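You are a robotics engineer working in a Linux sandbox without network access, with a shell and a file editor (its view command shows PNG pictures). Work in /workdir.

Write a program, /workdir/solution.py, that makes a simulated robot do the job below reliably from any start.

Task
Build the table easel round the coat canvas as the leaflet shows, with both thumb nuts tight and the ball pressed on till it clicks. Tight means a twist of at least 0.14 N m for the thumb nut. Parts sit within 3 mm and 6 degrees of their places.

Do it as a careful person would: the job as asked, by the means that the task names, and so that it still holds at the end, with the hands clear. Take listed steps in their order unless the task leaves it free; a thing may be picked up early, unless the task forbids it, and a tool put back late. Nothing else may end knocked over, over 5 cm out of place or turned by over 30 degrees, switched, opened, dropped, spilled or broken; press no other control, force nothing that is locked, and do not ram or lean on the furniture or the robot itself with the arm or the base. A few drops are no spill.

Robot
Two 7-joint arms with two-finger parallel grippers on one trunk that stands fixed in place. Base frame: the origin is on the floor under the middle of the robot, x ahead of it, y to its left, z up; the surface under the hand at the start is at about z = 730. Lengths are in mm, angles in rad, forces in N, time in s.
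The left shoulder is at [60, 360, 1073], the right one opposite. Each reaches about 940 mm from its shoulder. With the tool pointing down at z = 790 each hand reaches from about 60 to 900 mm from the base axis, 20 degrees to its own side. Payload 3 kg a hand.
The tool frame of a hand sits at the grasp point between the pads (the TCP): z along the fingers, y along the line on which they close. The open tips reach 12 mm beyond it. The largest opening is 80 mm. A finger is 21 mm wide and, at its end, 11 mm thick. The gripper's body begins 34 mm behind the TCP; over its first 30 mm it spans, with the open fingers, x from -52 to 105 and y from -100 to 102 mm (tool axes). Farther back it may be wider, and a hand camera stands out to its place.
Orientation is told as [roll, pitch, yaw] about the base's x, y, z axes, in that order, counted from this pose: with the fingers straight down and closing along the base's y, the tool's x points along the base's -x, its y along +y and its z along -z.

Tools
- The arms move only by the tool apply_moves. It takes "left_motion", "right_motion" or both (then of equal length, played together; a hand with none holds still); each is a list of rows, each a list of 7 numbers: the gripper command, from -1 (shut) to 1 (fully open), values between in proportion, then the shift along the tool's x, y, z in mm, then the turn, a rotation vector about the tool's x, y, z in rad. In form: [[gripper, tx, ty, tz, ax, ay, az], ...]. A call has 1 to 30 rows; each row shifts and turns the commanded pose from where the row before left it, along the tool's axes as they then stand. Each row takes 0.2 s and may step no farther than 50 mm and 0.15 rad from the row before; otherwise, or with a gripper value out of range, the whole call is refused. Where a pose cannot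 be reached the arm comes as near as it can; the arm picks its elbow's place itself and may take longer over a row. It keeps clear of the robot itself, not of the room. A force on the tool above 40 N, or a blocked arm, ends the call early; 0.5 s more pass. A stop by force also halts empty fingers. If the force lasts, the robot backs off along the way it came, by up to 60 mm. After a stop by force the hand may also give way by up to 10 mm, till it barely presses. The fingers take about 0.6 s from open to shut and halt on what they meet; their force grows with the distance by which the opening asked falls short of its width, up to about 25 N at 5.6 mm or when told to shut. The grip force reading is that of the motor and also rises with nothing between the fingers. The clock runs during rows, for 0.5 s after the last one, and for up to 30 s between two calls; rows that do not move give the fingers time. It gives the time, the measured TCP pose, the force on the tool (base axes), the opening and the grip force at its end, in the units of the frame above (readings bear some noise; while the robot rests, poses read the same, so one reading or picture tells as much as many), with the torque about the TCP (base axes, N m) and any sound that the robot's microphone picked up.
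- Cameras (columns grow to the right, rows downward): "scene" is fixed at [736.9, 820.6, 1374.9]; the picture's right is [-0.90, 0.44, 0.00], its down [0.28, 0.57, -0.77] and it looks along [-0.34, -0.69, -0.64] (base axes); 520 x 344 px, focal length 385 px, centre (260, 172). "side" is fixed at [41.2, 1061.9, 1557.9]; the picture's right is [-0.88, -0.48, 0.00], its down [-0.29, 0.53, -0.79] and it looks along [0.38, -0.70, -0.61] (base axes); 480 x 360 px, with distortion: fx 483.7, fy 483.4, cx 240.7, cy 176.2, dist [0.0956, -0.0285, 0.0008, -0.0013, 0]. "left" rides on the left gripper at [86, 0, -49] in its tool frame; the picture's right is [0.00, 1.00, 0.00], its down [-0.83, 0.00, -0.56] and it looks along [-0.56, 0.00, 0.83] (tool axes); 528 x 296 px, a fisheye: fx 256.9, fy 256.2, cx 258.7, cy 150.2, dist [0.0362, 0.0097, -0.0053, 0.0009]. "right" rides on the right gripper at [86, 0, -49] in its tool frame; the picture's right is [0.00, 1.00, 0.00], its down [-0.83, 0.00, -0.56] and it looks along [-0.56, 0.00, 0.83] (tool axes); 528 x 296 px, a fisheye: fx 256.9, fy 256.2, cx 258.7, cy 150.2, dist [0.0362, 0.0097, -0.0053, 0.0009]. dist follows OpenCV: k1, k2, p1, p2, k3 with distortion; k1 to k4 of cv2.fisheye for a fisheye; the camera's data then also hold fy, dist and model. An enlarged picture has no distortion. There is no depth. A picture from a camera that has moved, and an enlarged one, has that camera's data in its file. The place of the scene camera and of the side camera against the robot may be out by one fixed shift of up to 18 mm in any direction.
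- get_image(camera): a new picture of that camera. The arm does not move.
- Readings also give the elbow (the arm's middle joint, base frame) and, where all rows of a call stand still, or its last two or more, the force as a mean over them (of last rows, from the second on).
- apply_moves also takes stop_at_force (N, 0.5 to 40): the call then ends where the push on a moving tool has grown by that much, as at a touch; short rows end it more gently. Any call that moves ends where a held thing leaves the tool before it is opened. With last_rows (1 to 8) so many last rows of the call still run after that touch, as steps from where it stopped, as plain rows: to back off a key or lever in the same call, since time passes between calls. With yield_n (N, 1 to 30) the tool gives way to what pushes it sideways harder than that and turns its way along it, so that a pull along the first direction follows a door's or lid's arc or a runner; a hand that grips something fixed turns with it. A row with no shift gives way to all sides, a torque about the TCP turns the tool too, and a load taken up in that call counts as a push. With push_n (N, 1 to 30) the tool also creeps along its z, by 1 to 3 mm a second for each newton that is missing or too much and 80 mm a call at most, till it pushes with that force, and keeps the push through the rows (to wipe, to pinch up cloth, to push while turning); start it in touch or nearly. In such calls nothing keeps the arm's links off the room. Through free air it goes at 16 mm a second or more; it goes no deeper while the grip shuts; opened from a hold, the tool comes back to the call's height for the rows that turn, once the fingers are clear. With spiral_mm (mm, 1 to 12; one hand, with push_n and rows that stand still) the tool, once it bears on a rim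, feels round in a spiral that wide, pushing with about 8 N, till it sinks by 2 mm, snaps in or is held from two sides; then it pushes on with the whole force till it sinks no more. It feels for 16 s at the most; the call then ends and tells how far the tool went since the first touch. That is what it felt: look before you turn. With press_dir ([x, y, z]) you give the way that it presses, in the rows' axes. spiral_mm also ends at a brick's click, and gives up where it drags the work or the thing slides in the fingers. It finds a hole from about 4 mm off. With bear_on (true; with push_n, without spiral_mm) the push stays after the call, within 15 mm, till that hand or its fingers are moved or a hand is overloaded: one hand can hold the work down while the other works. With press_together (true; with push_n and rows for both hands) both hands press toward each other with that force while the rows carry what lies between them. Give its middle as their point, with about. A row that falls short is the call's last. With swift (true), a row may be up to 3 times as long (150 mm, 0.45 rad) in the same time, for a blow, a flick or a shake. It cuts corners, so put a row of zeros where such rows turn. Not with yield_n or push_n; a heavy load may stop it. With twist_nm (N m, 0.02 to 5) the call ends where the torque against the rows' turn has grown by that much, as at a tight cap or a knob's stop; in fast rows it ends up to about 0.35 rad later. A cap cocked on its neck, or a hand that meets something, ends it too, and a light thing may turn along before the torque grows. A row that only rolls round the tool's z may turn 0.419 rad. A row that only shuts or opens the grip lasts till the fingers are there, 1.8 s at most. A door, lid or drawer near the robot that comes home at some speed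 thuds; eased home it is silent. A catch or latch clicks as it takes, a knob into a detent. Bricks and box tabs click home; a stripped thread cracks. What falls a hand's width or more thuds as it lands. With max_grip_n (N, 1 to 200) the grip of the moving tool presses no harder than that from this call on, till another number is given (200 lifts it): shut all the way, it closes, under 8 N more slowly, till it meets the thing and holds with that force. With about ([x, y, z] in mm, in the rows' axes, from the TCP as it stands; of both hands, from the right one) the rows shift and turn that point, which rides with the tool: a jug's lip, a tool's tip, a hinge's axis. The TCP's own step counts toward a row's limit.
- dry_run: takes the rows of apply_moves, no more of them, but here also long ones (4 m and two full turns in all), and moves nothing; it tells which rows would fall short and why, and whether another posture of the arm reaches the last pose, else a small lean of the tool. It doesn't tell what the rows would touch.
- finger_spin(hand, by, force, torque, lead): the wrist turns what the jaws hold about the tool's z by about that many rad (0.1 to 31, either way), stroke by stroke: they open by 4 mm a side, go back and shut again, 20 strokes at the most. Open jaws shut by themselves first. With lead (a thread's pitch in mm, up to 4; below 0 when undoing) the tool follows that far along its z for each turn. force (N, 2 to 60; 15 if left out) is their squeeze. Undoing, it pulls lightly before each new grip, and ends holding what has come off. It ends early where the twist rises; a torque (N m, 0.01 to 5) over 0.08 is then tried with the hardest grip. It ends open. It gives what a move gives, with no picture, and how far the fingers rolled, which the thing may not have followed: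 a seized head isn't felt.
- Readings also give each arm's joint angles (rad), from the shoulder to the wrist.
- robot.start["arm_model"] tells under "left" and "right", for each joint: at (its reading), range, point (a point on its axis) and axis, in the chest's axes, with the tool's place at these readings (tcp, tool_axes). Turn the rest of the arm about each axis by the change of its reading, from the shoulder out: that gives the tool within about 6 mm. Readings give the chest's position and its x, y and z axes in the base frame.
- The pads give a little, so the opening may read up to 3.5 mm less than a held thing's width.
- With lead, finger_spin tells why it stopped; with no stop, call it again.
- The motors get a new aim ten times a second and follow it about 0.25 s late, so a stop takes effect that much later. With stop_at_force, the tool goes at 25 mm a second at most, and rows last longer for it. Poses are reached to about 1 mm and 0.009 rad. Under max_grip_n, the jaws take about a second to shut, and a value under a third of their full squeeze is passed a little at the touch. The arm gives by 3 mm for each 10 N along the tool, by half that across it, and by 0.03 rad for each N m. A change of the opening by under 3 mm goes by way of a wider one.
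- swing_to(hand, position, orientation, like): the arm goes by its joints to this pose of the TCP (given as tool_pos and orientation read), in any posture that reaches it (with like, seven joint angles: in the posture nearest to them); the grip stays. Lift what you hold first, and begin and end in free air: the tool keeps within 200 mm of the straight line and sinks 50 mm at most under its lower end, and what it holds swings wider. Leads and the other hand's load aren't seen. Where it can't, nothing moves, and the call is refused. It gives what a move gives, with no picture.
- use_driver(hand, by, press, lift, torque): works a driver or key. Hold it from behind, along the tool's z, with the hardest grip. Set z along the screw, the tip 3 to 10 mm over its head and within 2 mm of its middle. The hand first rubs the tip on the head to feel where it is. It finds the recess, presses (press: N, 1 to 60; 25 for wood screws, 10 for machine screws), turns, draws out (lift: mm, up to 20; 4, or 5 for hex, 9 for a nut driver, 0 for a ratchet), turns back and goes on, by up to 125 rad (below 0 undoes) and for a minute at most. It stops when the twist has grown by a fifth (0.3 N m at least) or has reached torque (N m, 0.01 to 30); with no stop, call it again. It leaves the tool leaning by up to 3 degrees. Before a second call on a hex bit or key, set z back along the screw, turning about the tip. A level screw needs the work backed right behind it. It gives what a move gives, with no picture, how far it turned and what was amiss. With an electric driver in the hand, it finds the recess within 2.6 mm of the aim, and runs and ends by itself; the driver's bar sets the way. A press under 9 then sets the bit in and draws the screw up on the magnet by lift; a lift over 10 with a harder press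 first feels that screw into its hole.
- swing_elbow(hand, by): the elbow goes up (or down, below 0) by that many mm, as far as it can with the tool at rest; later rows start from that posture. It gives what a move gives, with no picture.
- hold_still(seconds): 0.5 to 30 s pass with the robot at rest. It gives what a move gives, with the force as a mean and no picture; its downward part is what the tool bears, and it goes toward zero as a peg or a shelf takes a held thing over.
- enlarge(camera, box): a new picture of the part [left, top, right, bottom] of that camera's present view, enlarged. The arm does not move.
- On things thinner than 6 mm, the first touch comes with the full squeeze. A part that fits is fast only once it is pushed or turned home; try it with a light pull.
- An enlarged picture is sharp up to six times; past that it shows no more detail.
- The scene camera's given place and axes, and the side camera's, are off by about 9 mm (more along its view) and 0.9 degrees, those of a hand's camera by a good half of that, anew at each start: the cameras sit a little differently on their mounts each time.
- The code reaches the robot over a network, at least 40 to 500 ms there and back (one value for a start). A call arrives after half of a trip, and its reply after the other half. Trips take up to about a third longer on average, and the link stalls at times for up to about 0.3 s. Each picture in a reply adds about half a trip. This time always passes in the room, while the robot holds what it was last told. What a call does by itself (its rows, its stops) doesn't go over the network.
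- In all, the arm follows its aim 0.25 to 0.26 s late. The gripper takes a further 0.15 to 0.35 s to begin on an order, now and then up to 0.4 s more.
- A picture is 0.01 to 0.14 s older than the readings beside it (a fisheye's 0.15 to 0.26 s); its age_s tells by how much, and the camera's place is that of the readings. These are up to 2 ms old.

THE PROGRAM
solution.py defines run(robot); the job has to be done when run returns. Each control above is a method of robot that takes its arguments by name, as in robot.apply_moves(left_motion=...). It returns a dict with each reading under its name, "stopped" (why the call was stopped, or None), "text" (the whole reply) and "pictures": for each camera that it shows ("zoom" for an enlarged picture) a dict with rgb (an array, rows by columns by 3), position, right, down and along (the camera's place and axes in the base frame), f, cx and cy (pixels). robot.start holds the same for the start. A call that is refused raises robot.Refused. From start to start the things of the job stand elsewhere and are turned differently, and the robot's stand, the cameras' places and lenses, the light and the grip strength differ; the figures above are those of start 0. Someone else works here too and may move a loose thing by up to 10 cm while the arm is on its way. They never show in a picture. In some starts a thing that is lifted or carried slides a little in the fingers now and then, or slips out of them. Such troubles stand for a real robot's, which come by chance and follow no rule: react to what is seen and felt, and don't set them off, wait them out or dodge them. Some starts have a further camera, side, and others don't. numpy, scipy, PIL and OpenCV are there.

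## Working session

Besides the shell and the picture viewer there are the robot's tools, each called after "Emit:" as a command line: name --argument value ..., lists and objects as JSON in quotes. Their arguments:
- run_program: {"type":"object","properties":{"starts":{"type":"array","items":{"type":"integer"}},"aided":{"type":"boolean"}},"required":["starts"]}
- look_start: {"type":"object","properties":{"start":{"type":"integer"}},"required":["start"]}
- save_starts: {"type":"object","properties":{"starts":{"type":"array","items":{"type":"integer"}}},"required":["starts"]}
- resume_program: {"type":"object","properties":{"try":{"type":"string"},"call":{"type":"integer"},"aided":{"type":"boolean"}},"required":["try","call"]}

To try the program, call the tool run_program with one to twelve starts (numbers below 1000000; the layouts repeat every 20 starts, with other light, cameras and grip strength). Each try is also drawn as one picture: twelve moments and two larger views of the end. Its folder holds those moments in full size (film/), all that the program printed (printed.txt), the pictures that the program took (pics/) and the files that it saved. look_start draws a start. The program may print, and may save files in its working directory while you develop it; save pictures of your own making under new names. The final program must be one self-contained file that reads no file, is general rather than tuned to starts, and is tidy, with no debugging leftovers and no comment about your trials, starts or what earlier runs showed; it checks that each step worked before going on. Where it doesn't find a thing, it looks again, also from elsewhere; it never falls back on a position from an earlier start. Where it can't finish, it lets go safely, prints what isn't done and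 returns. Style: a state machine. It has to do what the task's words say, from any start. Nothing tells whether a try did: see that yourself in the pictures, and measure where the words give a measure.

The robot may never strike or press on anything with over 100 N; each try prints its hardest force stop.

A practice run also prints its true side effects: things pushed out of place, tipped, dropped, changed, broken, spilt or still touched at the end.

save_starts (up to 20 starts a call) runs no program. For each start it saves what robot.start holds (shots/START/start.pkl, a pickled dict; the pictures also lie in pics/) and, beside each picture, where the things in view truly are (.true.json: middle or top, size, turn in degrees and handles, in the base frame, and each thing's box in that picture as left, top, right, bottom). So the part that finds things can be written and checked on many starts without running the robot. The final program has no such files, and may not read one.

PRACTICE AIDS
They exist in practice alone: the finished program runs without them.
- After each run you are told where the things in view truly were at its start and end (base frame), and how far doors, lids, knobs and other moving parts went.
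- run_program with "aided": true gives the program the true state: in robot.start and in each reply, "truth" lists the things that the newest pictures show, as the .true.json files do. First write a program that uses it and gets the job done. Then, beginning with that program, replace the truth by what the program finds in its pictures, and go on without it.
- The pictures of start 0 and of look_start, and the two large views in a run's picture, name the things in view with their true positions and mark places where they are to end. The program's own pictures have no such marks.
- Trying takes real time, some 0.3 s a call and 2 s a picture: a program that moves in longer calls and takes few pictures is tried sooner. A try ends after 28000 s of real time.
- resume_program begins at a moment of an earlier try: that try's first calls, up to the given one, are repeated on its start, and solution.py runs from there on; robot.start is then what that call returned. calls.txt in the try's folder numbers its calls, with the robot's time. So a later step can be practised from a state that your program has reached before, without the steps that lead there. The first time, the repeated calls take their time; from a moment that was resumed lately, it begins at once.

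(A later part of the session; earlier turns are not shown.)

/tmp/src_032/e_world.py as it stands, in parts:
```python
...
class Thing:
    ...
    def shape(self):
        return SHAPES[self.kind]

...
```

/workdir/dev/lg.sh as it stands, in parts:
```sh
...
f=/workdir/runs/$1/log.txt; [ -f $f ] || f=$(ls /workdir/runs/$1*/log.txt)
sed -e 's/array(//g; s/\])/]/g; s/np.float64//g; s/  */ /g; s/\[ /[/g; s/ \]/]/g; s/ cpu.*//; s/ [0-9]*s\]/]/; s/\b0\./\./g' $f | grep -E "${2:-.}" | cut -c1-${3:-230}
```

Emit:
run_program --starts '[40,42,44,46,47,48,49,56,57,59]'

```text
start 40: the program ran to its end; ended at 2362 s after 1276 calls; force stops 0; side effects: none; picture: runs/034_start40/film.png
truly, at the start (base frame, mm): easel upright middle [415.0, 417.0, 753.0], turned 104.0 degrees; brass peg middle [693.0, -191.0, 750.0], turned 138.0 degrees; easel upright middle [467.0, 417.0, 753.0], turned 104.0 degrees; brass peg middle [481.0, 159.0, 744.0], turned -157.0 degrees; easel ledge middle [559.0, 440.0, 746.0], turned 52.0 degrees; head rail middle [433.0, 218.0, 747.0], turned 82.0 degrees; easel mast middle [675.0, 416.0, 755.0], turned 148.0 degrees; coat canvas middle [670.0, -95.0, 813.0], turned -90.0 degrees; canvas clamp middle [385.0, -29.0, 746.0], turned -111.0 degrees; pencil drawer middle [576.0, -210.0, 746.0], turned -30.0 degrees; blue water pot middle [474.0, -166.0, 753.0], turned 28.0 degrees; short red brush middle [593.0, -45.0, 751.0], turned -180.0 degrees; thumb nut middle [404.0, 110.0, 745.0], turned 21.0 degrees; thumb nut middle [382.0, -263.0, 737.0], turned 48.0 degrees; ball finial middle [795.0, -88.0, 742.0], turned 169.0 degrees; easel box middle [588.0, 180.0, 770.0], turned -90.0 degrees
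truly, at the end (base frame, mm): easel upright middle [626.0, 230.0, 861.0], turned -91.0 degrees; brass peg middle [611.0, 130.0, 816.0], turned 98.0 degrees; easel upright middle [626.0, 130.0, 861.0], turned -91.0 degrees; brass peg middle [610.0, 230.0, 816.0], turned -95.0 degrees; easel ledge middle [609.0, 180.0, 831.0], turned -90.0 degrees; head rail middle [635.0, 180.0, 925.0], turned 91.0 degrees; easel mast middle [712.0, 182.0, 759.0], turned -89.0 degrees; coat canvas middle [609.0, 180.0, 910.0], turned -90.0 degrees; canvas clamp middle [574.0, 449.0, 746.0], turned 135.0 degrees; pencil drawer middle [576.0, -211.0, 746.0], turned -29.0 degrees; blue water pot middle [474.0, -166.0, 753.0], turned 28.0 degrees; short red brush middle [592.0, -45.0, 751.0], turned -180.0 degrees; thumb nut middle [637.0, 130.0, 940.0], turned 129.0 degrees; thumb nut middle [637.0, 230.0, 940.0], turned 138.0 degrees; ball finial middle [795.0, -88.0, 742.0], turned 169.0 degrees; easel leaflet middle [833.0, 252.0, 863.0], turned -89.0 degrees
PICK: the rail slipped out of the fingers
RECOVER: the left arm did not get there: stopped in row 1 (left hand): the held thing left the tool; the commanded pose is now the measured one
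INSERT: the clamp binds on its way in
INSERT: the clamp binds on its way in
INSERT: the clamp binds on its way in
INSERT: the clamp binds on its way in
INSERT: the clamp binds on its way in
INSERT: the clamp binds on its way in
INSERT: the clamp binds on its way in
The mast is not in its place.
FIND: the mast cannot be gripped where it lies
capped
stopped as asked

start 42: the program ran to its end; ended at 2738 s after 1392 calls; force stops 0; side effects: none; picture: runs/034_start42/film.png
truly, at the start (base frame, mm): easel upright middle [515.0, 217.0, 753.0], turned 106.0 degrees; brass peg middle [516.0, -238.0, 745.0], turned -150.0 degrees; easel upright middle [567.0, 217.0, 753.0], turned 106.0 degrees; brass peg middle [515.0, -362.0, 744.0], turned 1.0 degrees; easel ledge middle [637.0, 215.0, 746.0], turned -90.0 degrees; head rail middle [712.0, 173.0, 747.0], turned 97.0 degrees; easel mast middle [775.0, 216.0, 755.0], turned 154.0 degrees; coat canvas middle [770.0, -295.0, 813.0], turned -90.0 degrees; canvas clamp middle [719.0, -401.0, 738.0], turned 99.0 degrees; pencil drawer middle [536.0, -10.0, 749.0], turned 169.0 degrees; blue water pot middle [455.0, -322.0, 749.0], turned 16.0 degrees; short red brush middle [693.0, -245.0, 751.0], turned -180.0 degrees; thumb nut middle [611.0, -438.0, 737.0], turned -18.0 degrees; thumb nut middle [820.0, -300.0, 740.0], turned -17.0 degrees; ball finial middle [653.0, -361.0, 750.0], turned -20.0 degrees; easel box middle [688.0, -20.0, 770.0], turned -90.0 degrees
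truly, at the end (base frame, mm): easel upright middle [726.0, 30.0, 861.0], turned -92.0 degrees; brass peg middle [711.0, -69.0, 816.0], turned -97.0 degrees; easel upright middle [726.0, -69.0, 861.0], turned -91.0 degrees; brass peg middle [711.0, 31.0, 816.0], turned 85.0 degrees; easel ledge middle [709.0, -20.0, 831.0], turned -90.0 degrees; head rail middle [735.0, -20.0, 925.0], turned 91.0 degrees; easel mast middle [743.0, -20.0, 968.0], turned -89.0 degrees; coat canvas middle [573.0, -31.0, 787.0], turned -92.0 degrees; canvas clamp middle [719.0, -401.0, 738.0], turned 99.0 degrees; pencil drawer middle [534.0, -9.0, 749.0], turned 170.0 degrees; blue water pot middle [454.0, -322.0, 749.0], turned 14.0 degrees; short red brush middle [693.0, -245.0, 751.0], turned -180.0 degrees; thumb nut middle [737.0, 30.0, 940.0], turned 84.0 degrees; thumb nut middle [738.0, -69.0, 940.0], turned -133.0 degrees; ball finial middle [653.0, -361.0, 750.0], turned -20.0 degrees; easel box middle [688.0, -20.0, 770.0], turned -90.0 degrees
CONFIRM: the canvas did not go in
INSERT: the canvas slipped out of the fingers
The canvas is not in its place.
FIND: no canvas is in sight
FIND: no canvas is in sight
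FIND: no canvas is in sight
FIND: no canvas is in sight
FIND: no canvas is in sight
FIND: no canvas is in sight
FIND: no canvas is in sight
FIND: no canvas is in sight
capped
stopped as asked

start 44: the program ran to its end; ended at 2282 s after 1249 calls; force stops 0; side effects: ea clamp is still touched; picture: runs/034_start44/film.png
truly, at the start (base frame, mm): easel upright middle [515.0, 317.0, 753.0], turned 108.0 degrees; brass peg middle [534.0, -48.0, 744.0], turned -114.0 degrees; easel upright middle [567.0, 317.0, 753.0], turned 108.0 degrees; brass peg middle [440.0, -237.0, 750.0], turned 45.0 degrees; easel ledge middle [641.0, 294.0, 746.0], turned -80.0 degrees; head rail middle [715.0, 315.0, 747.0], turned -90.0 degrees; easel mast middle [775.0, 316.0, 755.0], turned 154.0 degrees; coat canvas middle [770.0, -195.0, 813.0], turned -90.0 degrees; canvas clamp middle [828.0, -253.0, 742.0], turned 136.0 degrees; pencil drawer middle [506.0, 19.0, 749.0], turned 98.0 degrees; blue water pot middle [647.0, -129.0, 753.0], turned 25.0 degrees; short red brush middle [693.0, -145.0, 751.0], turned -180.0 degrees; thumb nut middle [605.0, -321.0, 737.0], turned -148.0 degrees; thumb nut middle [578.0, -247.0, 745.0], turned 30.0 degrees; ball finial middle [683.0, -246.0, 750.0], turned 91.0 degrees; easel box middle [687.0, 80.0, 770.0], turned -90.0 degrees
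truly, at the end (base frame, mm): easel upright middle [726.0, 130.0, 861.0], turned -92.0 degrees; brass peg middle [711.0, 31.0, 816.0], turned -92.0 degrees; easel upright middle [726.0, 30.0, 861.0], turned -91.0 degrees; brass peg middle [711.0, 130.0, 816.0], turned 68.0 degrees; easel ledge middle [709.0, 80.0, 831.0], turned -90.0 degrees; head rail middle [735.0, 80.0, 925.0], turned -89.0 degrees; easel mast middle [739.0, 80.0, 969.0], turned -90.0 degrees; coat canvas middle [708.0, 81.0, 910.0], turned -90.0 degrees; canvas clamp middle [728.0, 80.0, 994.0], turned -90.0 degrees; pencil drawer middle [506.0, 19.0, 749.0], turned 98.0 degrees; blue water pot middle [647.0, -129.0, 753.0], turned 25.0 degrees; short red brush middle [692.0, -145.0, 751.0], turned -180.0 degrees; thumb nut middle [737.0, 130.0, 940.0], turned -44.0 degrees; thumb nut middle [737.0, 30.0, 940.0], turned 44.0 degrees; ball finial middle [683.0, -246.0, 750.0], turned 91.0 degrees; easel box middle [688.0, 80.0, 770.0], turned -90.0 degrees
INSERT: the clamp binds on its way in
INSERT: the clamp binds on its way in
INSERT: the clamp binds on its way in
INSERT: the clamp binds on its way in
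INSERT: the clamp binds on its way in
INSERT: the clamp binds on its way in
INSERT: the clamp binds on its way in
INSERT: the clamp binds on its way in
INSERT: the clamp binds on its way in
INSERT: the clamp binds on its way in
capped
stopped as asked

start 46: the program ran to its end; ended at 2335 s after 1224 calls; force stops 0; side effects: none; picture: runs/034_start46/film.png
truly, at the start (base frame, mm): easel upright middle [515.0, 317.0, 753.0], turned 108.0 degrees; brass peg middle [636.0, -240.0, 744.0], turned -66.0 degrees; easel upright middle [567.0, 317.0, 753.0], turned 108.0 degrees; brass peg middle [794.0, -5.0, 744.0], turned 65.0 degrees; easel ledge middle [637.0, 315.0, 746.0], turned -90.0 degrees; head rail middle [715.0, 315.0, 747.0], turned -90.0 degrees; easel mast middle [775.0, 316.0, 755.0], turned 155.0 degrees; coat canvas middle [770.0, -195.0, 813.0], turned -90.0 degrees; canvas clamp middle [492.0, -225.0, 746.0], turned 125.0 degrees; pencil drawer middle [608.0, -350.0, 741.0], turned -47.0 degrees; blue water pot middle [570.0, 37.0, 753.0], turned -107.0 degrees; short red brush middle [693.0, -145.0, 751.0], turned -180.0 degrees; thumb nut middle [489.0, -11.0, 745.0], turned -131.0 degrees; thumb nut middle [643.0, -98.0, 745.0], turned 137.0 degrees; ball finial middle [578.0, -35.0, 750.0], turned -128.0 degrees; easel work mat middle [640.0, 80.0, 744.0], turned -90.0 degrees
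truly, at the end (base frame, mm): easel upright middle [726.0, 130.0, 861.0], turned -92.0 degrees; brass peg middle [711.0, 131.0, 816.0], turned -95.0 degrees; easel upright middle [726.0, 30.0, 861.0], turned -91.0 degrees; brass peg middle [710.0, 31.0, 816.0], turned -95.0 degrees; easel ledge middle [709.0, 80.0, 831.0], turned -90.0 degrees; head rail middle [735.0, 81.0, 925.0], turned -89.0 degrees; easel mast middle [744.0, 81.0, 968.0], turned -89.0 degrees; coat canvas middle [711.0, 80.0, 910.0], turned -90.0 degrees; canvas clamp middle [734.0, 81.0, 987.0], turned -90.0 degrees; pencil drawer middle [664.0, 80.0, 757.0], turned -90.0 degrees; blue water pot middle [639.0, 18.0, 790.0], turned 116.0 degrees; short red brush middle [631.0, 105.0, 788.0], turned 0.0 degrees; thumb nut middle [738.0, 130.0, 940.0], turned 34.0 degrees; thumb nut middle [738.0, 30.0, 940.0], turned -111.0 degrees; ball finial middle [753.0, 81.0, 1018.0], turned -44.0 degrees
The easel is built.

start 47: the program ran to its end; ended at 2044 s after 1052 calls; force stops 0; side effects: none; picture: runs/034_start47/film.png
truly, at the start (base frame, mm): easel upright middle [515.0, 367.0, 753.0], turned 107.0 degrees; brass peg middle [462.0, -256.0, 750.0], turned -177.0 degrees; easel upright middle [567.0, 367.0, 753.0], turned 107.0 degrees; brass peg middle [522.0, -269.0, 750.0], turned 30.0 degrees; easel ledge middle [713.0, 439.0, 746.0], turned -80.0 degrees; head rail middle [516.0, 164.0, 747.0], turned 93.0 degrees; easel mast middle [775.0, 366.0, 755.0], turned 156.0 degrees; coat canvas middle [770.0, -145.0, 813.0], turned -90.0 degrees; canvas clamp middle [658.0, 268.0, 746.0], turned -102.0 degrees; pencil drawer middle [563.0, -25.0, 749.0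], turned -90.0 degrees; blue water pot middle [473.0, -180.0, 753.0], turned 29.0 degrees; short red brush middle [693.0, -95.0, 751.0], turned -180.0 degrees; thumb nut middle [848.0, -150.0, 737.0], turned 58.0 degrees; thumb nut middle [674.0, -279.0, 737.0], turned -88.0 degrees; ball finial middle [603.0, -91.0, 750.0], turned 134.0 degrees; easel work mat middle [640.0, 130.0, 744.0], turned -90.0 degrees
truly, at the end (base frame, mm): easel upright middle [726.0, 180.0, 861.0], turned -92.0 degrees; brass peg middle [711.0, 181.0, 816.0], turned 110.0 degrees; easel upright middle [726.0, 81.0, 861.0], turned -92.0 degrees; brass peg middle [711.0, 81.0, 816.0], turned 65.0 degrees; easel ledge middle [709.0, 130.0, 831.0], turned -90.0 degrees; head rail middle [735.0, 130.0, 925.0], turned 91.0 degrees; easel mast middle [743.0, 130.0, 968.0], turned -89.0 degrees; coat canvas middle [711.0, 130.0, 910.0], turned -90.0 degrees; canvas clamp middle [734.0, 130.0, 987.0], turned -89.0 degrees; pencil drawer middle [663.0, 131.0, 757.0], turned -90.0 degrees; blue water pot middle [639.0, 68.0, 790.0], turned -136.0 degrees; short red brush middle [631.0, 156.0, 788.0], turned -1.0 degrees; thumb nut middle [737.0, 81.0, 940.0], turned -41.0 degrees; thumb nut middle [737.0, 180.0, 940.0], turned 45.0 degrees; ball finial middle [753.0, 130.0, 1018.0], turned 107.0 degrees
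The easel is built.

start 48: the program ran to its end; ended at 2250 s after 1173 calls; force stops 0; side effects: none; picture: runs/034_start48/film.png
truly, at the start (base frame, mm): easel upright middle [515.0, 167.0, 753.0], turned 106.0 degrees; brass peg middle [554.0, -332.0, 744.0], turned 36.0 degrees; easel upright middle [567.0, 167.0, 753.0], turned 106.0 degrees; brass peg middle [719.0, -193.0, 744.0], turned 10.0 degrees; easel ledge middle [637.0, 165.0, 746.0], turned -90.0 degrees; head rail middle [727.0, 236.0, 747.0], turned -78.0 degrees; easel mast middle [775.0, 166.0, 755.0], turned 152.0 degrees; coat canvas middle [770.0, -345.0, 813.0], turned -90.0 degrees; canvas clamp middle [532.0, -27.0, 746.0], turned -177.0 degrees; pencil drawer middle [563.0, -225.0, 749.0], turned -90.0 degrees; blue water pot middle [455.0, -268.0, 749.0], turned 48.0 degrees; short red brush middle [693.0, -295.0, 751.0], turned -180.0 degrees; thumb nut middle [525.0, -81.0, 745.0], turned -147.0 degrees; thumb nut middle [600.0, -332.0, 745.0], turned -95.0 degrees; ball finial middle [862.0, -320.0, 742.0], turned -126.0 degrees; easel work mat middle [640.0, -70.0, 744.0], turned -90.0 degrees
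truly, at the end (base frame, mm): easel upright middle [726.0, -20.0, 861.0], turned -92.0 degrees; brass peg middle [711.0, -20.0, 816.0], turned -90.0 degrees; easel upright middle [726.0, -120.0, 861.0], turned -91.0 degrees; brass peg middle [711.0, -120.0, 816.0], turned 90.0 degrees; easel ledge middle [709.0, -70.0, 831.0], turned -90.0 degrees; head rail middle [735.0, -69.0, 925.0], turned 91.0 degrees; easel mast middle [743.0, -69.0, 968.0], turned -89.0 degrees; coat canvas middle [711.0, -69.0, 910.0], turned -90.0 degrees; canvas clamp middle [733.0, -70.0, 987.0], turned -89.0 degrees; pencil drawer middle [664.0, -70.0, 757.0], turned -90.0 degrees; blue water pot middle [639.0, -132.0, 790.0], turned -104.0 degrees; short red brush middle [631.0, -46.0, 788.0], turned 0.0 degrees; thumb nut middle [738.0, -120.0, 940.0], turned 136.0 degrees; thumb nut middle [738.0, -20.0, 940.0], turned -46.0 degrees; ball finial middle [751.0, -69.0, 1018.0], turned -85.0 degrees
PICK: the peg is no longer where it was
The easel is built.

start 49: the program ran to its end; ended at 2532 s after 1126 calls; force stops 0; side effects: none; picture: runs/034_start49/film.png
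truly, at the start (base frame, mm): easel upright middle [365.0, 217.0, 753.0], turned 102.0 degrees; brass peg middle [402.0, -363.0, 744.0], turned -29.0 degrees; easel upright middle [417.0, 217.0, 753.0], turned 102.0 degrees; brass peg middle [458.0, -258.0, 744.0], turned 35.0 degrees; easel ledge middle [371.0, 64.0, 746.0], turned -18.0 degrees; head rail middle [614.0, 306.0, 747.0], turned 11.0 degrees; easel mast middle [625.0, 216.0, 755.0], turned 142.0 degrees; coat canvas middle [620.0, -295.0, 813.0], turned -90.0 degrees; canvas clamp middle [699.0, -292.0, 738.0], turned 110.0 degrees; pencil drawer middle [354.0, -203.0, 749.0], turned 116.0 degrees; blue water pot middle [422.0, -494.0, 745.0], turned 139.0 degrees; short red brush middle [543.0, -245.0, 751.0], turned -180.0 degrees; thumb nut middle [357.0, -102.0, 745.0], turned 43.0 degrees; thumb nut middle [428.0, -50.0, 745.0], turned 152.0 degrees; ball finial middle [370.0, -13.0, 750.0], turned 24.0 degrees; easel box middle [538.0, -20.0, 770.0], turned -90.0 degrees
truly, at the end (base frame, mm): easel upright middle [576.0, 30.0, 861.0], turned -92.0 degrees; brass peg middle [561.0, 30.0, 816.0], turned -70.0 degrees; easel upright middle [576.0, -70.0, 861.0], turned -91.0 degrees; brass peg middle [561.0, -69.0, 816.0], turned 86.0 degrees; easel ledge middle [559.0, -20.0, 831.0], turned -90.0 degrees; head rail middle [585.0, -20.0, 925.0], turned 91.0 degrees; easel mast middle [594.0, -20.0, 968.0], turned -89.0 degrees; coat canvas middle [620.0, -304.0, 813.0], turned -90.0 degrees; canvas clamp middle [699.0, -292.0, 738.0], turned 110.0 degrees; pencil drawer middle [354.0, -203.0, 749.0], turned 116.0 degrees; blue water pot middle [422.0, -494.0, 745.0], turned 139.0 degrees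; short red brush middle [543.0, -245.0, 751.0], turned -180.0 degrees; thumb nut middle [587.0, 29.0, 940.0], turned 69.0 degrees; thumb nut middle [588.0, -69.0, 940.0], turned -129.0 degrees; ball finial middle [370.0, -13.0, 750.0], turned 24.0 degrees; easel box middle [538.0, -20.0, 770.0], turned -90.0 degrees
PICK: the fingers met something on their way
PICK: the canvas slipped out of the fingers
FIND: no canvas is in sight
FIND: no canvas is in sight
FIND: no canvas is in sight
FIND: no canvas is in sight
FIND: no canvas is in sight
FIND: no canvas is in sight
FIND: no canvas is in sight
FIND: no canvas is in sight
capped
stopped as asked

start 56: the program ran to its end; ended at 2241 s after 1180 calls; force stops 0; side effects: none; picture: runs/034_start56/film.png
truly, at the start (base frame, mm): easel upright middle [465.0, 267.0, 753.0], turned 112.0 degrees; brass peg middle [674.0, -270.0, 744.0], turned 131.0 degrees; easel upright middle [517.0, 267.0, 753.0], turned 112.0 degrees; brass peg middle [388.0, -194.0, 750.0], turned 125.0 degrees; easel ledge middle [587.0, 265.0, 746.0], turned -90.0 degrees; head rail middle [650.0, 333.0, 747.0], turned 98.0 degrees; easel mast middle [725.0, 266.0, 755.0], turned 162.0 degrees; coat canvas middle [720.0, -245.0, 813.0], turned -90.0 degrees; canvas clamp middle [579.0, -121.0, 746.0], turned 159.0 degrees; pencil drawer middle [444.0, -82.0, 749.0], turned 150.0 degrees; blue water pot middle [724.0, -370.0, 745.0], turned 52.0 degrees; short red brush middle [643.0, -195.0, 751.0], turned -180.0 degrees; thumb nut middle [471.0, -375.0, 737.0], turned 60.0 degrees; thumb nut middle [742.0, -28.0, 745.0], turned -74.0 degrees; ball finial middle [648.0, -360.0, 742.0], turned 95.0 degrees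; easel box middle [637.0, 30.0, 770.0], turned -90.0 degrees
truly, at the end (base frame, mm): easel upright middle [676.0, 80.0, 861.0], turned -92.0 degrees; brass peg middle [661.0, 81.0, 816.0], turned -91.0 degrees; easel upright middle [676.0, -19.0, 861.0], turned -91.0 degrees; brass peg middle [661.0, -19.0, 816.0], turned 91.0 degrees; easel ledge middle [659.0, 31.0, 831.0], turned -90.0 degrees; head rail middle [685.0, 31.0, 925.0], turned 91.0 degrees; easel mast middle [693.0, 31.0, 968.0], turned -90.0 degrees; coat canvas middle [662.0, 30.0, 910.0], turned -90.0 degrees; canvas clamp middle [683.0, 30.0, 987.0], turned -89.0 degrees; pencil drawer middle [613.0, 31.0, 757.0], turned -90.0 degrees; blue water pot middle [588.0, -31.0, 790.0], turned -103.0 degrees; short red brush middle [581.0, 54.0, 788.0], turned 0.0 degrees; thumb nut middle [687.0, -19.0, 940.0], turned 2.0 degrees; thumb nut middle [687.0, 80.0, 940.0], turned -4.0 degrees; ball finial middle [701.0, 31.0, 1018.0], turned 35.0 degrees
CARRY: the nut slipped out of the fingers
RECOVER: the right arm did not get there: stopped in row 1 (right hand): the held thing left the tool; the commanded pose is now the measured one
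INSERT: the canvas binds on its way in
The easel is built.

start 57: the program ran to its end; ended at 2129 s after 1125 calls; force stops 0; side effects: none; picture: runs/034_start57/film.png
truly, at the start (base frame, mm): easel upright middle [515.0, 367.0, 753.0], turned 108.0 degrees; brass peg middle [467.0, -61.0, 744.0], turned -92.0 degrees; easel upright middle [567.0, 367.0, 753.0], turned 108.0 degrees; brass peg middle [598.0, -255.0, 750.0], turned -54.0 degrees; easel ledge middle [643.0, 344.0, 746.0], turned 102.0 degrees; head rail middle [715.0, 365.0, 747.0], turned -90.0 degrees; easel mast middle [775.0, 366.0, 755.0], turned 156.0 degrees; coat canvas middle [770.0, -145.0, 813.0], turned -90.0 degrees; canvas clamp middle [677.0, -207.0, 745.0], turned 180.0 degrees; pencil drawer middle [520.0, 181.0, 749.0], turned 175.0 degrees; blue water pot middle [782.0, -276.0, 745.0], turned 154.0 degrees; short red brush middle [693.0, -95.0, 751.0], turned -180.0 degrees; thumb nut middle [727.0, -202.0, 745.0], turned -26.0 degrees; thumb nut middle [479.0, 77.0, 745.0], turned 13.0 degrees; ball finial middle [558.0, 83.0, 750.0], turned -82.0 degrees; easel box middle [687.0, 130.0, 770.0], turned -90.0 degrees
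truly, at the end (base frame, mm): easel upright middle [726.0, 180.0, 861.0], turned -91.0 degrees; brass peg middle [711.0, 81.0, 816.0], turned -93.0 degrees; easel upright middle [726.0, 81.0, 861.0], turned -91.0 degrees; brass peg middle [710.0, 180.0, 816.0], turned -88.0 degrees; easel ledge middle [709.0, 130.0, 831.0], turned -90.0 degrees; head rail middle [735.0, 130.0, 925.0], turned -89.0 degrees; easel mast middle [743.0, 130.0, 968.0], turned -89.0 degrees; coat canvas middle [711.0, 129.0, 910.0], turned -90.0 degrees; canvas clamp middle [733.0, 129.0, 987.0], turned -89.0 degrees; pencil drawer middle [663.0, 130.0, 757.0], turned -90.0 degrees; blue water pot middle [638.0, 69.0, 790.0], turned 172.0 degrees; short red brush middle [631.0, 155.0, 788.0], turned -180.0 degrees; thumb nut middle [737.0, 180.0, 940.0], turned -120.0 degrees; thumb nut middle [737.0, 81.0, 940.0], turned -179.0 degrees; ball finial middle [751.0, 130.0, 1018.0], turned -158.0 degrees
The easel is built.

start 59: the program ran to its end; ended at 2333 s after 1209 calls; force stops 0; side effects: none; picture: runs/034_start59/film.png
truly, at the start (base frame, mm): easel upright middle [365.0, 217.0, 753.0], turned 108.0 degrees; brass peg middle [503.0, -150.0, 744.0], turned 84.0 degrees; easel upright middle [417.0, 217.0, 753.0], turned 108.0 degrees; brass peg middle [346.0, -116.0, 744.0], turned 49.0 degrees; easel ledge middle [483.0, 287.0, 746.0], turned 91.0 degrees; head rail middle [550.0, 241.0, 747.0], turned -87.0 degrees; easel mast middle [625.0, 216.0, 755.0], turned 155.0 degrees; coat canvas middle [620.0, -295.0, 813.0], turned -90.0 degrees; canvas clamp middle [364.0, -18.0, 746.0], turned 60.0 degrees; pencil drawer middle [413.0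, -175.0, 749.0], turned -90.0 degrees; blue water pot middle [487.0, -369.0, 753.0], turned 171.0 degrees; short red brush middle [543.0, -245.0, 751.0], turned -180.0 degrees; thumb nut middle [310.0, -184.0, 739.0], turned 103.0 degrees; thumb nut middle [595.0, -212.0, 745.0], turned 90.0 degrees; ball finial middle [376.0, -297.0, 750.0], turned -18.0 degrees; easel leaflet middle [791.0, -96.0, 863.0], turned -84.0 degrees
truly, at the end (base frame, mm): easel upright middle [577.0, 30.0, 861.0], turned -92.0 degrees; brass peg middle [561.0, 30.0, 816.0], turned -115.0 degrees; easel upright middle [577.0, -69.0, 861.0], turned -91.0 degrees; brass peg middle [561.0, -69.0, 816.0], turned -97.0 degrees; easel ledge middle [559.0, -20.0, 831.0], turned -90.0 degrees; head rail middle [586.0, -20.0, 925.0], turned -89.0 degrees; easel mast middle [594.0, -20.0, 968.0], turned -89.0 degrees; coat canvas middle [562.0, -19.0, 910.0], turned -90.0 degrees; canvas clamp middle [584.0, -20.0, 987.0], turned -90.0 degrees; pencil drawer middle [514.0, -20.0, 757.0], turned -90.0 degrees; blue water pot middle [488.0, -82.0, 790.0], turned 48.0 degrees; short red brush middle [481.0, 5.0, 788.0], turned 0.0 degrees; thumb nut middle [588.0, 30.0, 940.0], turned -45.0 degrees; thumb nut middle [588.0, -69.0, 940.0], turned 74.0 degrees; ball finial middle [603.0, -20.0, 1018.0], turned -117.0 degrees
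PICK: the canvas is no longer where it was
PICK: the canvas is no longer where it was
The easel is built.
```

```bash
cd /workdir; for s in 40 44; do echo "--- $s"; awk '/== clamp ALIGN/{f=1} f' runs/034_start$s/log.txt | sed -e 's/array(//g; s/\])/]/g; s/np.float64//g; s/  */ /g; s/\[ /[/g; s/ cpu.*//; s/\b0\./\./g; s/\(\.[0-9][0-9]\)[0-9]*/\1/g' | grep -vE "box|easel" | head -22 | cut -c1-190; done; for s in 46 47 48 56 57 59; do echo "--- $s"; awk '/== clamp ALIGN/{f=1} /== clamp VERIFY/{f=0} f' runs/034_start$s/log.txt | sed -e 's/array(//g; s/\])/]/g; s/np.float64//g; s/  */ /g; s/\[ /[/g; s/ cpu.*//; s/\b0\./\./g; s/\(\.[0-9][0-9]\)[0-9]*/\1/g' | grep -E "joint|dip|bound|fed|confirm" | head -8 | cut -c1-170; done
```

```text
--- 40
[826 1637s] == clamp ALIGN
[841 1660s] in hand [.09 -.44 -.76 .14 .85 -.08] .84
[842 1660s] joint [.23 .02 -.29 -. -.09 -.08] supports [[-.09, .32, -.99, -.05, 2.82, .55]]
[842 1660s] shares ledge:.56/65
[842 1660s] == clamp INSERT
[846 1668s] dip -.46 ((25.37), [-.14, .45, . ]) aside [. . .] load [. -.9 -.5 . -.01 -.01] sag [.2 .09 -.13 .06 -.13 -.09]
[847 1669s] entered 0 ((23.59), [-.42, -.45, . ]) -.5
[848 1672s] bound ((6.29), [.95, -.07, . ]) aside [-.29 -.31 . ] F [.35 -.41 .35] M [.02 .03 .01]
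[850 1674s] bound ((6.14), [-1.05, -.25, . ]) aside [-.64 -.37 . ] F [-.18 .2 .68] M [-.03 .05 -.02]
[852 1676s] fed ((5.97), [-.83, -.37, . ]) aside [-1.07 -.34 . ] F [.39 -.5 2.47] M [-.08 .05 .03]
[853 1677s] bound ((5.17), [.07, -.87, . ]) aside [-1.07 -.34 . ] F [.1 -. .82] M [-.03 -.01 -.02]
[855 1679s] bound ((5.02), [-2.02, -.11, . ]) aside [-1.45 -.34 . ] F [.21 .1 .73] M [-.01 -.05 .02]
[857 1682s] bound ((5.05), [-1.73, -.54, . ]) aside [-1.82 -.33 . ] F [.83 .49 -.1 ] M [-.05 -.01 . ]
[859 1685s] bound ((4.60), [-2.98, -.21, . ]) aside [-2.1 -.26 . ] F [.64 -.11 .48] M [-.04 -.01 -.01]
[861 1688s] bound ((4.72), [-1.98, -.02, . ]) aside [-2.4 -.27 . ] F [.06 .3 1.21] M [-.06 -.05 -.03]
[863 1690s] bound ((4.67), [-2.38, -.12, . ]) aside [-2.79 -.23 . ] F [.38 .39 .25] M [.02 .02 .02]
[865 1693s] bound ((4.57), [-3.17, .2 , . ]) aside [-3.13 -.17 . ] F [.46 .69 .46] M [-.05 -.04 . ]
[867 1696s] bound ((4.50), [-3.76, .2 , . ]) aside [-3.46 -.06 . ] F [.91 .29 .01] M [-.05 -.05 .03]
[868 1697s] TROUBLE the clamp binds on its way in
[868 1697s] == clamp RECOVER
[869 1702s] == clamp CARRY
[869 1702s] route direct 2.3 z [-.47 -.01 -.89] x [.88 .01 -.47] 54 0
--- 44
[824 1588s] == clamp ALIGN
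[835 1603s] in hand [.02 .63 -.34 .19 .37 .12] .84
[836 1603s] joint [.62 -.01 .21 .06 . .03] supports [[.26, .06, -.75, -.01, 2.12, .57]]
[836 1603s] shares 
[836 1603s] == clamp INSERT
[840 1611s] dip .96 ((24.46), [.34, -.3 , . ]) aside [. . .] load [-.3 -.1 .6 . -.04 -.03] sag [.38 -.26 -.14 -.13 -. -.03]
[841 1612s] entered 0 ((23.53), [.2, -.2, . ]) .04
[842 1614s] fed ((5.59), [-.23, -.62, . ]) aside [.14 -.14 . ] F [-.43 .2 1.86] M [.04 .05 .02]
[843 1616s] bound ((5.54), [-.62, -.74, . ]) aside [.14 -.14 . ] F [-.31 .1 .87] M [.02 .06 . ]
[845 1619s] bound ((5.78), [-.25, -.74, . ]) aside [-.3 -.12 . ] F [.74 -1.11 .49] M [.05 .02 -.01]
[847 1622s] bound ((5.76), [-.45, -.64, . ]) aside [-.59 -.29 . ] F [.11 -.2 .72] M [.04 .03 -.01]
[849 1625s] bound ((5.60), [-1.74, -.65, . ]) aside [-.98 -.32 . ] F [-.34 1.1 1.17] M [.06 .03 -.01]
[851 1628s] bound ((5.65), [-2.15, -.15, . ]) aside [-1.43 -.16 . ] F [-.08 -.1 1.5 ] M [.04 .03 . ]
[853 1630s] bound ((5.57), [-2.03, -.13, . ]) aside [-1.84 -.17 . ] F [.09 .3 1.72] M [.03 .03 . ]
[855 1633s] bound ((5.66), [-2.15, -.23, . ]) aside [-2.22 -.13 . ] F [.22 -.2 -.17] M [.02 .01 .02]
[857 1636s] bound ((5.41), [-2.52, -.63, . ]) aside [-2.59 -.16 . ] F [-.59 .2 -.07] M [. .02 .02]
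[858 1637s] TROUBLE the clamp binds on its way in
[858 1637s] == clamp RECOVER
[859 1642s] == clamp CARRY
[859 1642s] route direct 1.86 z [-.09 .64 -.77] x [.07 .77 .63] 58 0
[859 1642s] == clamp ALIGN
[870 1657s] in hand [-.55 -.18 -.01 .03 -.19 .01] .89
--- 46
[923 1795s] joint [.02 -.01 -.04 .06 -.13 .08] supports [[.52, .37, -.79, -.28, .41, .68]]
[927 1803s] dip .27 ((25.16), [.49, -.17, . ]) aside [. . .] load [.4 .1 .1 .01 -.01 .01] sag [-.32 .11 -.23 .02 -.06 .03]
[929 1806s] fed ((4.45), [-.1 , .39, . ]) aside [.08 .46 . ] F [.39 .6 -.66] M [. . -.01]
[930 1809s] bound ((.41), [-.04, .93, . ]) aside [.08 .46 . ] F [-.34 -.1 .26] M [.06 .03 -.01]
[934 1810s] confirm [-.13 .06 -.37 .37 -1.14 .37] slid [-.53 .43 . .28 .56 -.45]
--- 47
[792 1558s] joint [.08 . -.12 . -. .02] supports [[.13, -.15, -.91, .16, 2.9 , .41]]
[796 1567s] dip -.02 ((25.41), [.27, -.06, . ]) aside [. . .] load [-.3 1.4 -.2 -.01 -.03 .02] sag [-.01 -.36 -.04 -.11 -.12 -.02]
[798 1570s] fed ((4.31), [-.07, .29, . ]) aside [-.38 .24 . ] F [-.27 . -.24] M [. -.02 . ]
[799 1572s] bound ((.06), [-.05, -.04, . ]) aside [-.38 .24 . ] F [.39 .8 1.66] M [-.03 .06 .01]
[803 1574s] confirm [-.23 .13 .63 .2 -.25 -.49] slid [.26 -.52 -.19 -.53 -.02 .38]
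--- 48
[890 1748s] joint [.17 .06 -.01 .06 -.23 . ] supports [[.29, .05, -.73, -.42, 2.82, .82]]
[894 1756s] dip 1.05 ((25.34), [-.53, -.07, . ]) aside [. . .] load [-.2 . 1. .03 . .02] sag [.12 .37 -.29 .17 -.03 -.05]
[896 1760s] fed ((4.50), [-.7 , -.83, . ]) aside [-.39 .03 . ] F [.03 -.8 .51] M [.01 .02 .01]
[897 1762s] bound ((.51), [-.16, -.09, . ]) aside [-.39 .03 . ] F [-.32 -.2 .97] M [.02 .03 .01]
[901 1764s] confirm [-.34 -.25 .66 -.44 -.84 .33] slid [-.38 -.63 -.26 .19 .63 -.19]
--- 56
[923 1773s] joint [-.07 -.03 . .08 .14 -. ] supports [[.65, .43, -.79, -.02, 2.81, .3 ]]
[927 1781s] dip .48 ((24.76), [.26, .02, . ]) aside [. . .] load [1. -.2 . .02 -.03 -.01] sag [-.17 -.2 .11 .07 .09 -.02]
[929 1784s] fed ((4.56), [-.23, -.67, . ]) aside [-.28 -.4 . ] F [-.14 -.4 .29] M [-.01 .01 . ]
[930 1787s] bound ((.89), [-.42, -.64, . ]) aside [-.28 -.4 . ] F [-.85 -.59 1.11] M [.05 .02 .01]
[934 1788s] confirm [-.22 -.26 .69 -.99 .04 -.08] slid [-.76 .05 .26 -.43 .24 .15]
--- 57
[863 1657s] joint [.23 .03 -. -.02 -.41 .01] supports [[.88, -.37, -.86, -.07, 2.62, .54]]
[867 1665s] dip -.13 ((25.29), [.07, .22, . ]) aside [. . .] load [-.1 -.3 -.1 -.01 . -.01] sag [.03 .29 -.13 .01 .05 .01]
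[869 1668s] fed ((4.52), [.25, -.11, . ]) aside [.32 -.83 . ] F [.1 -. .01] M [-.01 -.01 .02]
[870 1671s] bound ((.67), [.02, -.43, . ]) aside [.32 -.83 . ] F [.21 -. .73] M [.01 . .01]
[874 1672s] confirm [.06 -.28 .33 -.64 -1.55 -.04] slid [-.88 .11 -.24 .49 1.02 .01]
--- 59
[921 1807s] joint [.1 .05 . -.03 -.43 -.01] supports [[.43, .05, -.9 , .23, 1.94, .6 ]]
[925 1815s] dip 1.39 ((25.08), [-.42, .38, . ]) aside [. . .] load [.5 -1.4 .9 .07 -.03 . ] sag [-.16 -.05 -.15 .12 -.06 . ]
[927 1818s] fed ((4.23), [.26, .9 , . ]) aside [.08 .11 . ] F [-.42 -.1 .15] M [-.01 . -.01]
[928 1821s] bound ((-.04), [-.1 , .41, . ]) aside [.08 .11 . ] F [-.39 -.3 1.46] M [.04 -.01 .01]
[932 1822s] confirm [.31 .16 -.52 -.43 . -. ] slid [.08 -.49 .5 .43 -.07 .06]
```

```bash
cd /workdir; cat > dev/seg.sh <<'EOF'
#!/bin/bash
# seg.sh RUN 'from regex' 'to regex' 'grep regex' [n] [width]
awk "/$2/{f=1} /$3/{if(f)exit} f" /workdir/runs/$1/log.txt | sed -e 's/array(//g; s/\])/]/g; s/np.float64//g; s/  */ /g; s/\[ /[/g; s/ \]/]/g; s/ cpu.*//; s/ [0-9]*s\]/]/; s/\b0\./\./g; s/\(\.[0-9][0-9]\)[0-9]*/\1/g' | grep -E "${4:-.}" | head -${5:-40} | cut -c1-${6:-180}
EOF
chmod +x dev/seg.sh; for s in 40 44 46 47 48 56 57 59 42; do echo "--- $s"; dev/seg.sh 034_start$s '== canvas FIND' '== clamp FIND' 'route|joint|entered|caught|bound|fed|confirm|locate|TROUBLE' 12 170; done
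```

```text
--- 40
[768] route direct .02 z [-.11 -.34 -.93] x [-.04 .94 -.34] 26 0
[789] joint [.09 .06 -.27 .02 .01 -.] supports [[.48, -.05, -.12, -.04, -1.99, .04]]
[793] entered 0 ((1.66), [1.08, .38, .]) -.01
[794] bound ((.04), [1.34, 1.82, .]) aside [.76 .27 .] F [.7 -. .98] M [-.12 -.01 .01]
[798] locate [-1.66 .75 .47 .29 .48 -1.57] .88 248
[798] confirm [-1.66 .75 .47 .29 .48 -1.57] slid [-.68 -.7 -.01 .66 -.11 1.4]
[804] locate [-.16 .8 .04 .06 .37 .17] .8 299
--- 44
[770] route direct .01 z [-.11 .34 -.93] x [-.04 -.94 -.34] 26 0
[789] joint [-.48 -.03 -.49 -.05 .33 .06] supports [[.24, -.03, -.17, -.04, -2. , -.02]]
[793] entered 0 ((1.43), [.08, .15, .]) -.12
[794] bound ((.55), [.27, .05, .]) aside [.06 .11 .] F [-.28 -.3 .77] M [-.01 -.02 -.02]
[798] locate [.27 .66 .76 -.34 .41 .08] .85 194
[798] confirm [.27 .66 .76 -.34 .41 .08] slid [-1.08 .21 .24 -.28 .31 -.21]
[804] locate [.81 -. .11 -.04 -.32 -.19] .8 244
--- 46
[855] route direct .01 z [-.09 .34 -.93] x [-.03 -.94 -.34] 26 0
[874] joint [.1 .1 -.22 .03 .03 .23] supports [[.24, .19, .03, -.06, -2.35, -.05]]
[878] entered 0 ((1.98), [-.33, -1.45, .]) -1.19
[879] bound ((.93), [-.71, -1.92, .]) aside [-.23 -1.01 .] F [-.01 1.2 -.9] M [.09 -.03 -.03]
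[883] locate [-.54 -.78 .71 -.02 .16 .17] .87 200
[883] confirm [-.54 -.78 .71 -.02 .16 .17] slid [-.57 .72 .29 .01 .02 -.05]
[889] locate [.84 -.64 .64 .03 2. -.5] .84 335
--- 47
[729] route direct .09 z [-.11 .34 -.93] x [-.04 -.94 -.34] 26 0
[746] joint [-.17 .05 -.79 -.01 -.06 .15] supports [[.26, -.09, -.02, -.14, -2.4 , -.07]]
[750] entered 0 ((.52), [-.73, -1. , .]) 4.14
[751] bound ((.00), [-.15, -.44, .]) aside [-.51 -.7 .] F [-.38 -.81 1.87] M [-.03 .03 .02]
[755] locate [-.2 .26 .3 .07 .37 .02] .83 200
[755] confirm [-.2 .26 .3 .07 .37 .02] slid [-.61 .19 .05 -.23 -.21 .]
[761] locate [.96 .14 .16 -.06 1.87 .02] .68 299
--- 48
[819] route direct .01 z [-.09 .34 -.93] x [-.03 -.94 -.34] 26 0
[838] joint [.28 .07 -.33 -.01 -.09 .25] supports [[.25, -.01, -.12, -.18, -2.18, -.11]]
[842] caught 0 ((4.50), [-.7, -.5, .]) .77
[846] entered 1 ((4.19), [-.5, -.4, .]) 1.73
[847] bound ((.03), [-.39, .26, .]) aside [-.35 -.28 .] F [-.06 .8 .6] M [.04 -.06 -.02]
[851] locate [-.96 1.12 .74 .11 1.07 -.16] .74 213
[851] confirm [-.96 1.12 .74 .11 1.07 -.16] slid [-.86 -.23 .37 -.58 -.28 .25]
[857] locate [1.07 .64 .18 -.02 1.67 -.74] .79 325
--- 56
[795] route direct .01 z [-.12 .34 -.93] x [-.04 -.94 -.34] 26 0
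[814] joint [.06 -. -.29 . -.06 .17] supports [[.36, .08, -.17, -.1 , -1.97, .03]]
[818] caught 0 ((3.90), [-.62, -.45, .]) 3.21
[828] entered 3 ((2.99), [.59, 1.01, .]) 6.36
[829] bound ((2.63), [.98, .94, .]) aside [.42 .71 .] F [-.56 -1.4 1.45] M [.05 -.03 -.01]
[831] bound ((3.27), [.53, .78, .]) aside [.33 .5 .] F [.65 -.3 .47] M [.01 .01 -.06]
[833] bound ((2.79), [.58, .38, .]) aside [.43 .45 .] F [.04 -.7 .61] M [-.02 -.02 -.02]
[835] bound ((2.46), [.34, 1.02, .]) aside [.44 .35 .] F [-.14 -.4 .39] M [.04 -.01 -.03]
[837] bound ((2.48), [.05, .97, .]) aside [.41 .29 .] F [.36 -.4 .44] M [.03 .01 -.01]
[839] bound ((2.46), [.26, 1.05, .]) aside [.47 .23 .] F [.12 1. .82] M [.08 -.01 -.01]
[841] bound ((2.06), [.3 , 1.25, .]) aside [.48 .38 .] F [-.2 -.1 .98] M [.14 -.03 -.03]
[843] bound ((2.15), [.44, .22, .]) aside [.45 .36 .] F [.91 .1 .9] M [.06 .02 .03]
--- 57
[798] route direct .07 z [-.09 .34 -.93] x [-.03 -.94 -.34] 26 0
[815] joint [.06 .05 -.33 .1 -.09 .3] supports [[.54, -.01, -.13, -.03, -2.47, -.02]]
[819] entered 0 ((1.77), [-.19, -1.36, .]) 2.07
[820] bound ((.40), [-.15, -.82, .]) aside [-.13 -.96 .] F [-.03 .6 1.4] M [.04 .02 -.02]
[824] locate [-.29 -.17 .93 .18 .55 -.13] .9 273
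[824] confirm [-.29 -.17 .93 .18 .55 -.13] slid [-.83 1.13 .11 .01 -.07 -.08]
[830] locate [.69 -1.32 1.07 . 2.91 -.93] .85 419
--- 59
[796] TROUBLE the canvas is no longer where it was
[807] TROUBLE the canvas is no longer where it was
[850] route direct .08 z [-.07 .64 -.76] x [-.07 -.76 -.64] 26 0
[869] joint [-.2 -.02 -.13 -.09 -. -.16] supports [[.67, -.02, -.27, -.14, -2.17, -.04]]
[873] entered 0 ((1.82), [.21, .24, .]) -.97
[874] bound ((.03), [.49, .34, .]) aside [.15 .17 .] F [.37 .4 1.25] M [-.06 -.02 -.01]
[878] locate [-.79 1.75 .43 .09 .3 1.15] .89 222
[878] confirm [-.79 1.75 .43 .09 .3 1.15] slid [-.89 .95 .44 -.99 -.17 -.76]
[884] locate [-.68 1.86 .28 .3 2.28 .16] .79 248
--- 42
[784] route direct .01 z [-.11 .34 -.93] x [-.04 -.94 -.34] 26 0
[804] joint [-.18 .12 .02 -.05 .12 .07] supports [[.39, -.11, -.14, -.11, -2. , -.1]]
[804] route direct 1.38 z [-.1 .34 -.94] x [-.04 -.94 -.34] 22 0
[824] joint [-.03 .1 -.1 -.07 -.03 .12] supports [[.47, -.03, -.15, -.09, -2.05, -.05]]
[828] entered 0 ((-.04), [.49, .06, .]) -.63
[829] fed ((-5.20), [.23, -.23, .]) aside [.35 .04 .] F [-1.15 .3 -.52] M [-.04 .21 -.01]
[833] locate [-.44 1.64 -1.87 -.16 -.89 -.95] .34 190
[834] joint [-2.72 -.08 1.7 .04 -.62 .04] supports [[.59, .09, -.14, -.06, -1.01, .18]]
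[834] confirm [.13 .65 -8.78 -5.46 -1.19 -.71] slid [. . . . . .]
[834] TROUBLE the canvas did not go in
[835] route direct 1.22 z [-.11 .43 -.9] x [-.04 -.9 -.43] 26 0
[852] joint [-.23 .06 -.03 -.05 .02 .03] supports [[.61, .05, -.13, -.08, -1.74, .06]]
```

```bash
cd /workdir; dev/seg.sh 034_start42 '== canvas FIND' 'xxx' 'part|last look|closed|in hand|joint|entered|caught|bound|fed|confirm|TROUBLE' 24 150; echo; dev/seg.sh 034_start49 '== canvas FIND' 'xxx' 'part|last look|closed|in hand|TROUBLE' 10 190;  echo; dev/seg.sh 034_start59 '== canvas FIND' '== canvas ALIGN' 'part|last look|closed|in hand|TROUBLE' 10 190; echo; dev/seg.sh 034_start56 '== canvas FIND' '== clamp FIND' 'part|last look|closed|in hand|TROUBLE|confirm' 10 190; ls runs/034_start42/snap | awk -F_ '$1>770 && $1<880' | grep jpg | tr '\n' ' '; ls runs/034_start49/snap | tail -6 | tr '\n' ' '
```

```text
[776] part [589.78 -673.77 729.31 .02 -.01 -28.35] plan direct right .98 .99 grip [. -34. 141.87 -116.4 116.4 20.53] z [.16 .3 -.94] 32
[780] last look [-.14 .11 -.01 .05 .11 -.04] .9 109
[783] closed 15.5 16 [-.69 -.52 .27 .14 -.04 .08] [.3 .3 -.6]
[803] in hand [9.74 -.28 -1.19 .02 -.24 -.02] .63
[804] joint [-.18 .12 .02 -.05 .12 .07] supports [[.39, -.11, -.14, -.11, -2. , -.1]]
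[823] in hand [.8 -.28 1.68 -.06 .15 -.12] .64
[824] joint [-.03 .1 -.1 -.07 -.03 .12] supports [[.47, -.03, -.15, -.09, -2.05, -.05]]
[828] entered 0 ((-.04), [.49, .06, .]) -.63
[829] fed ((-5.20), [.23, -.23, .]) aside [.35 .04 .] F [-1.15 .3 -.52] M [-.04 .21 -.01]
[833] in hand [-9.89 -.45 4.62 .1 6.06 .23] .39
[834] joint [-2.72 -.08 1.7 .04 -.62 .04] supports [[.59, .09, -.14, -.06, -1.01, .18]]
[834] confirm [.13 .65 -8.78 -5.46 -1.19 -.71] slid [. . . . . .]
[834] TROUBLE the canvas did not go in
[851] in hand [-.92 .1 1.48 .24 .4 .09] .31
[852] joint [-.23 .06 -.03 -.05 .02 .03] supports [[.61, .05, -.13, -.08, -1.74, .06]]
[856] entered 0 ((1.86), [.68, -.11, .]) .66
[857] TROUBLE the canvas slipped out of the fingers
[954] TROUBLE no canvas is in sight
[1019] TROUBLE no canvas is in sight
[1081] TROUBLE no canvas is in sight
[1140] TROUBLE no canvas is in sight
[1201] TROUBLE no canvas is in sight
[1263] TROUBLE no canvas is in sight
[1328] TROUBLE no canvas is in sight

[824] part [619.49 -294.03 736.97 .01 -.12 .17] plan direct right .98 1.0 grip [. -34. 141.87 -116.4 116.4 20.53] z [. .34 -.94] 32
[828] last look [-.02 .03 .26 .05 .08 -.02] .9 115
[831] closed 15.5 16 [-.03 .56 -.24 -.06 .17 .25] [.2 -.6 -.4]
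[832] TROUBLE the canvas slipped out of the fingers
[866] TROUBLE no canvas is in sight
[929] TROUBLE no canvas is in sight
[956] TROUBLE no canvas is in sight
[982] TROUBLE no canvas is in sight
[1009] TROUBLE no canvas is in sight
[1035] TROUBLE no canvas is in sight

[792] part [625.37 -298.51 742.26 -.02 -.18 7.58] plan direct right .98 1.0 grip [. -34. 141.87 -116.4 116.4 20.53] z [-.04 .34 -.94] 32
[796] last look [-.04 . .35 .02 -. -.05] .26 109
[796] TROUBLE the canvas is no longer where it was
[802] part [623.33 -301.24 741.59 -.04 -.13 4.11] plan direct right .98 1.02 grip [. -34. 141.87 -116.4 -116.4 -20.53] z [-.02 .34 -.94] 32
[807] last look [-.2 .1 -.22 .01 .04 .17] .26 50
[807] TROUBLE the canvas is no longer where it was
[839] part [618.63 -300.49 737.73 -.03 .08 .99] plan direct right 1.11 1.19 grip [. -34. 142.94 -104.09 104.09 37.89] z [-.01 .64 -.77] 32
[846] last look [.09 .02 -.27 .04 .04 .13] .86 70
[849] closed 15.3 16 [-.56 .69 -.2 .22 .2 .07] [.8 -.1 .2]

[787] part [720.89 -243.96 736.83 -.03 -.03 .17] plan direct right .98 .99 grip [. -34. 141.87 -116.4 116.4 20.53] z [-. .34 -.94] 32
[791] last look [-. -.02 .04 -.03 .02 -.06] .91 109
[794] closed 15.5 16 [-.76 .73 .66 -.01 .12 -.01] [.2 -.4 .5]
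[813] in hand [1.13 -.46 -1.28 .04 -.11 -.22] .8
[844] TROUBLE the canvas binds on its way in
[864] in hand [-.17 -.15 1.37 -.15 .87 -.18] .83
[874] confirm [-.59 -.2 .55 .06 .53 .04] slid [.45 .01 .2 -.35 -.34 -.04]
0780_pick.jpg 0804_ALIGN.jpg 0824_ALIGN.jpg 0833_CONFIRM.jpg 0834_CONFIRM.jpg 0852_ALIGN.jpg 0862_VERIFY.jpg 0872_VERIFY.jpg 0875_VERIFY.jpg 0809_CONFIRM.jpg 0809_CONFIRM.pkl 0815_VERIFY.jpg 0815_VERIFY.pkl 0828_pick.jpg 0828_pick.pkl 
```

```bash
cd /workdir; python3 - <<'EOF'
import cv2,numpy as np
ims=[cv2.imread(f'runs/034_start42/snap/{n}.jpg') for n in('0780_pick','0804_ALIGN','0824_ALIGN')]
w=max(i.shape[1] for i in ims)
im=np.vstack([np.pad(i,((0,0),(0,w-i.shape[1]),(0,0))) for i in ims])
cv2.imwrite('view/a.jpg',cv2.resize(im,None,fx=.85,fy=.85,interpolation=cv2.INTER_AREA))
EOF
grep -E "^83[0-3] " runs/034_start49/replies.txt | sed -e 's/left_[a-z_ ]*: [^|]*| //g; s/right_joint[^|]*|//' | cut -c1-520
```

```text
830 apply_moves {'right_motion': '5 rows', 'stop_at_force': 5} clock: 1992.6 | right_tool_pos: [619.0, -328.1, 879.3] | right_orientation: [0.002, -0.347, 1.578] | right_ft_force: [-0.2, -0.8, 0.1] | right_moment: [-0.01, 0.02, -0.01] | right_opening: 31.5 | right_grip_force: 0.0 |  right joints allow a turn about the tool's z of: [4.189, -1.745]
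831 apply_moves {'right_motion': '1 rows', 'max_grip_n': 200.0} clock: 1994.1 | right_tool_pos: [618.9, -328.2, 879.3] | right_orientation: [0.002, -0.347, 1.569] | right_ft_force: [0.2, -0.6, -0.4] | right_mean force: [-0.12, -0.04, -0.14] | right_moment: [0.01, 0.02, 0.0] | right_opening: 15.5 | right_grip_force: 21.8 |  right joints allow a turn about the tool's z of: [4.189, -1.745]
832 apply_moves {'right_motion': '8 rows'} clock: 1996.6 | right_tool_pos: [619.7, -327.9, 929.5] | right_orientation: [0.0, -0.347, 1.569] | right_ft_force: [-0.2, -0.5, 0.7] | right_moment: [-0.02, 0.02, 0.0] | right_opening: 0.2 | right_grip_force: 17.7 |  right joints allow a turn about the tool's z of: [4.014, -1.745] | stopped in row 8 (right hand): the held thing left the tool; the commanded pose is now the measured one
833 apply_moves {'right_motion': '8 rows'} clock: 1999.2 | right_tool_pos: [620.6, -347.7, 986.0] | right_orientation: [0.002, -0.347, 1.569] | right_ft_force: [-0.1, 1.0, 0.4] | right_moment: [0.0, -0.02, 0.02] | right_opening: 0.2 | right_grip_force: 17.2 |  right joints allow a turn about the tool's z of: [4.014, -1.745]
```

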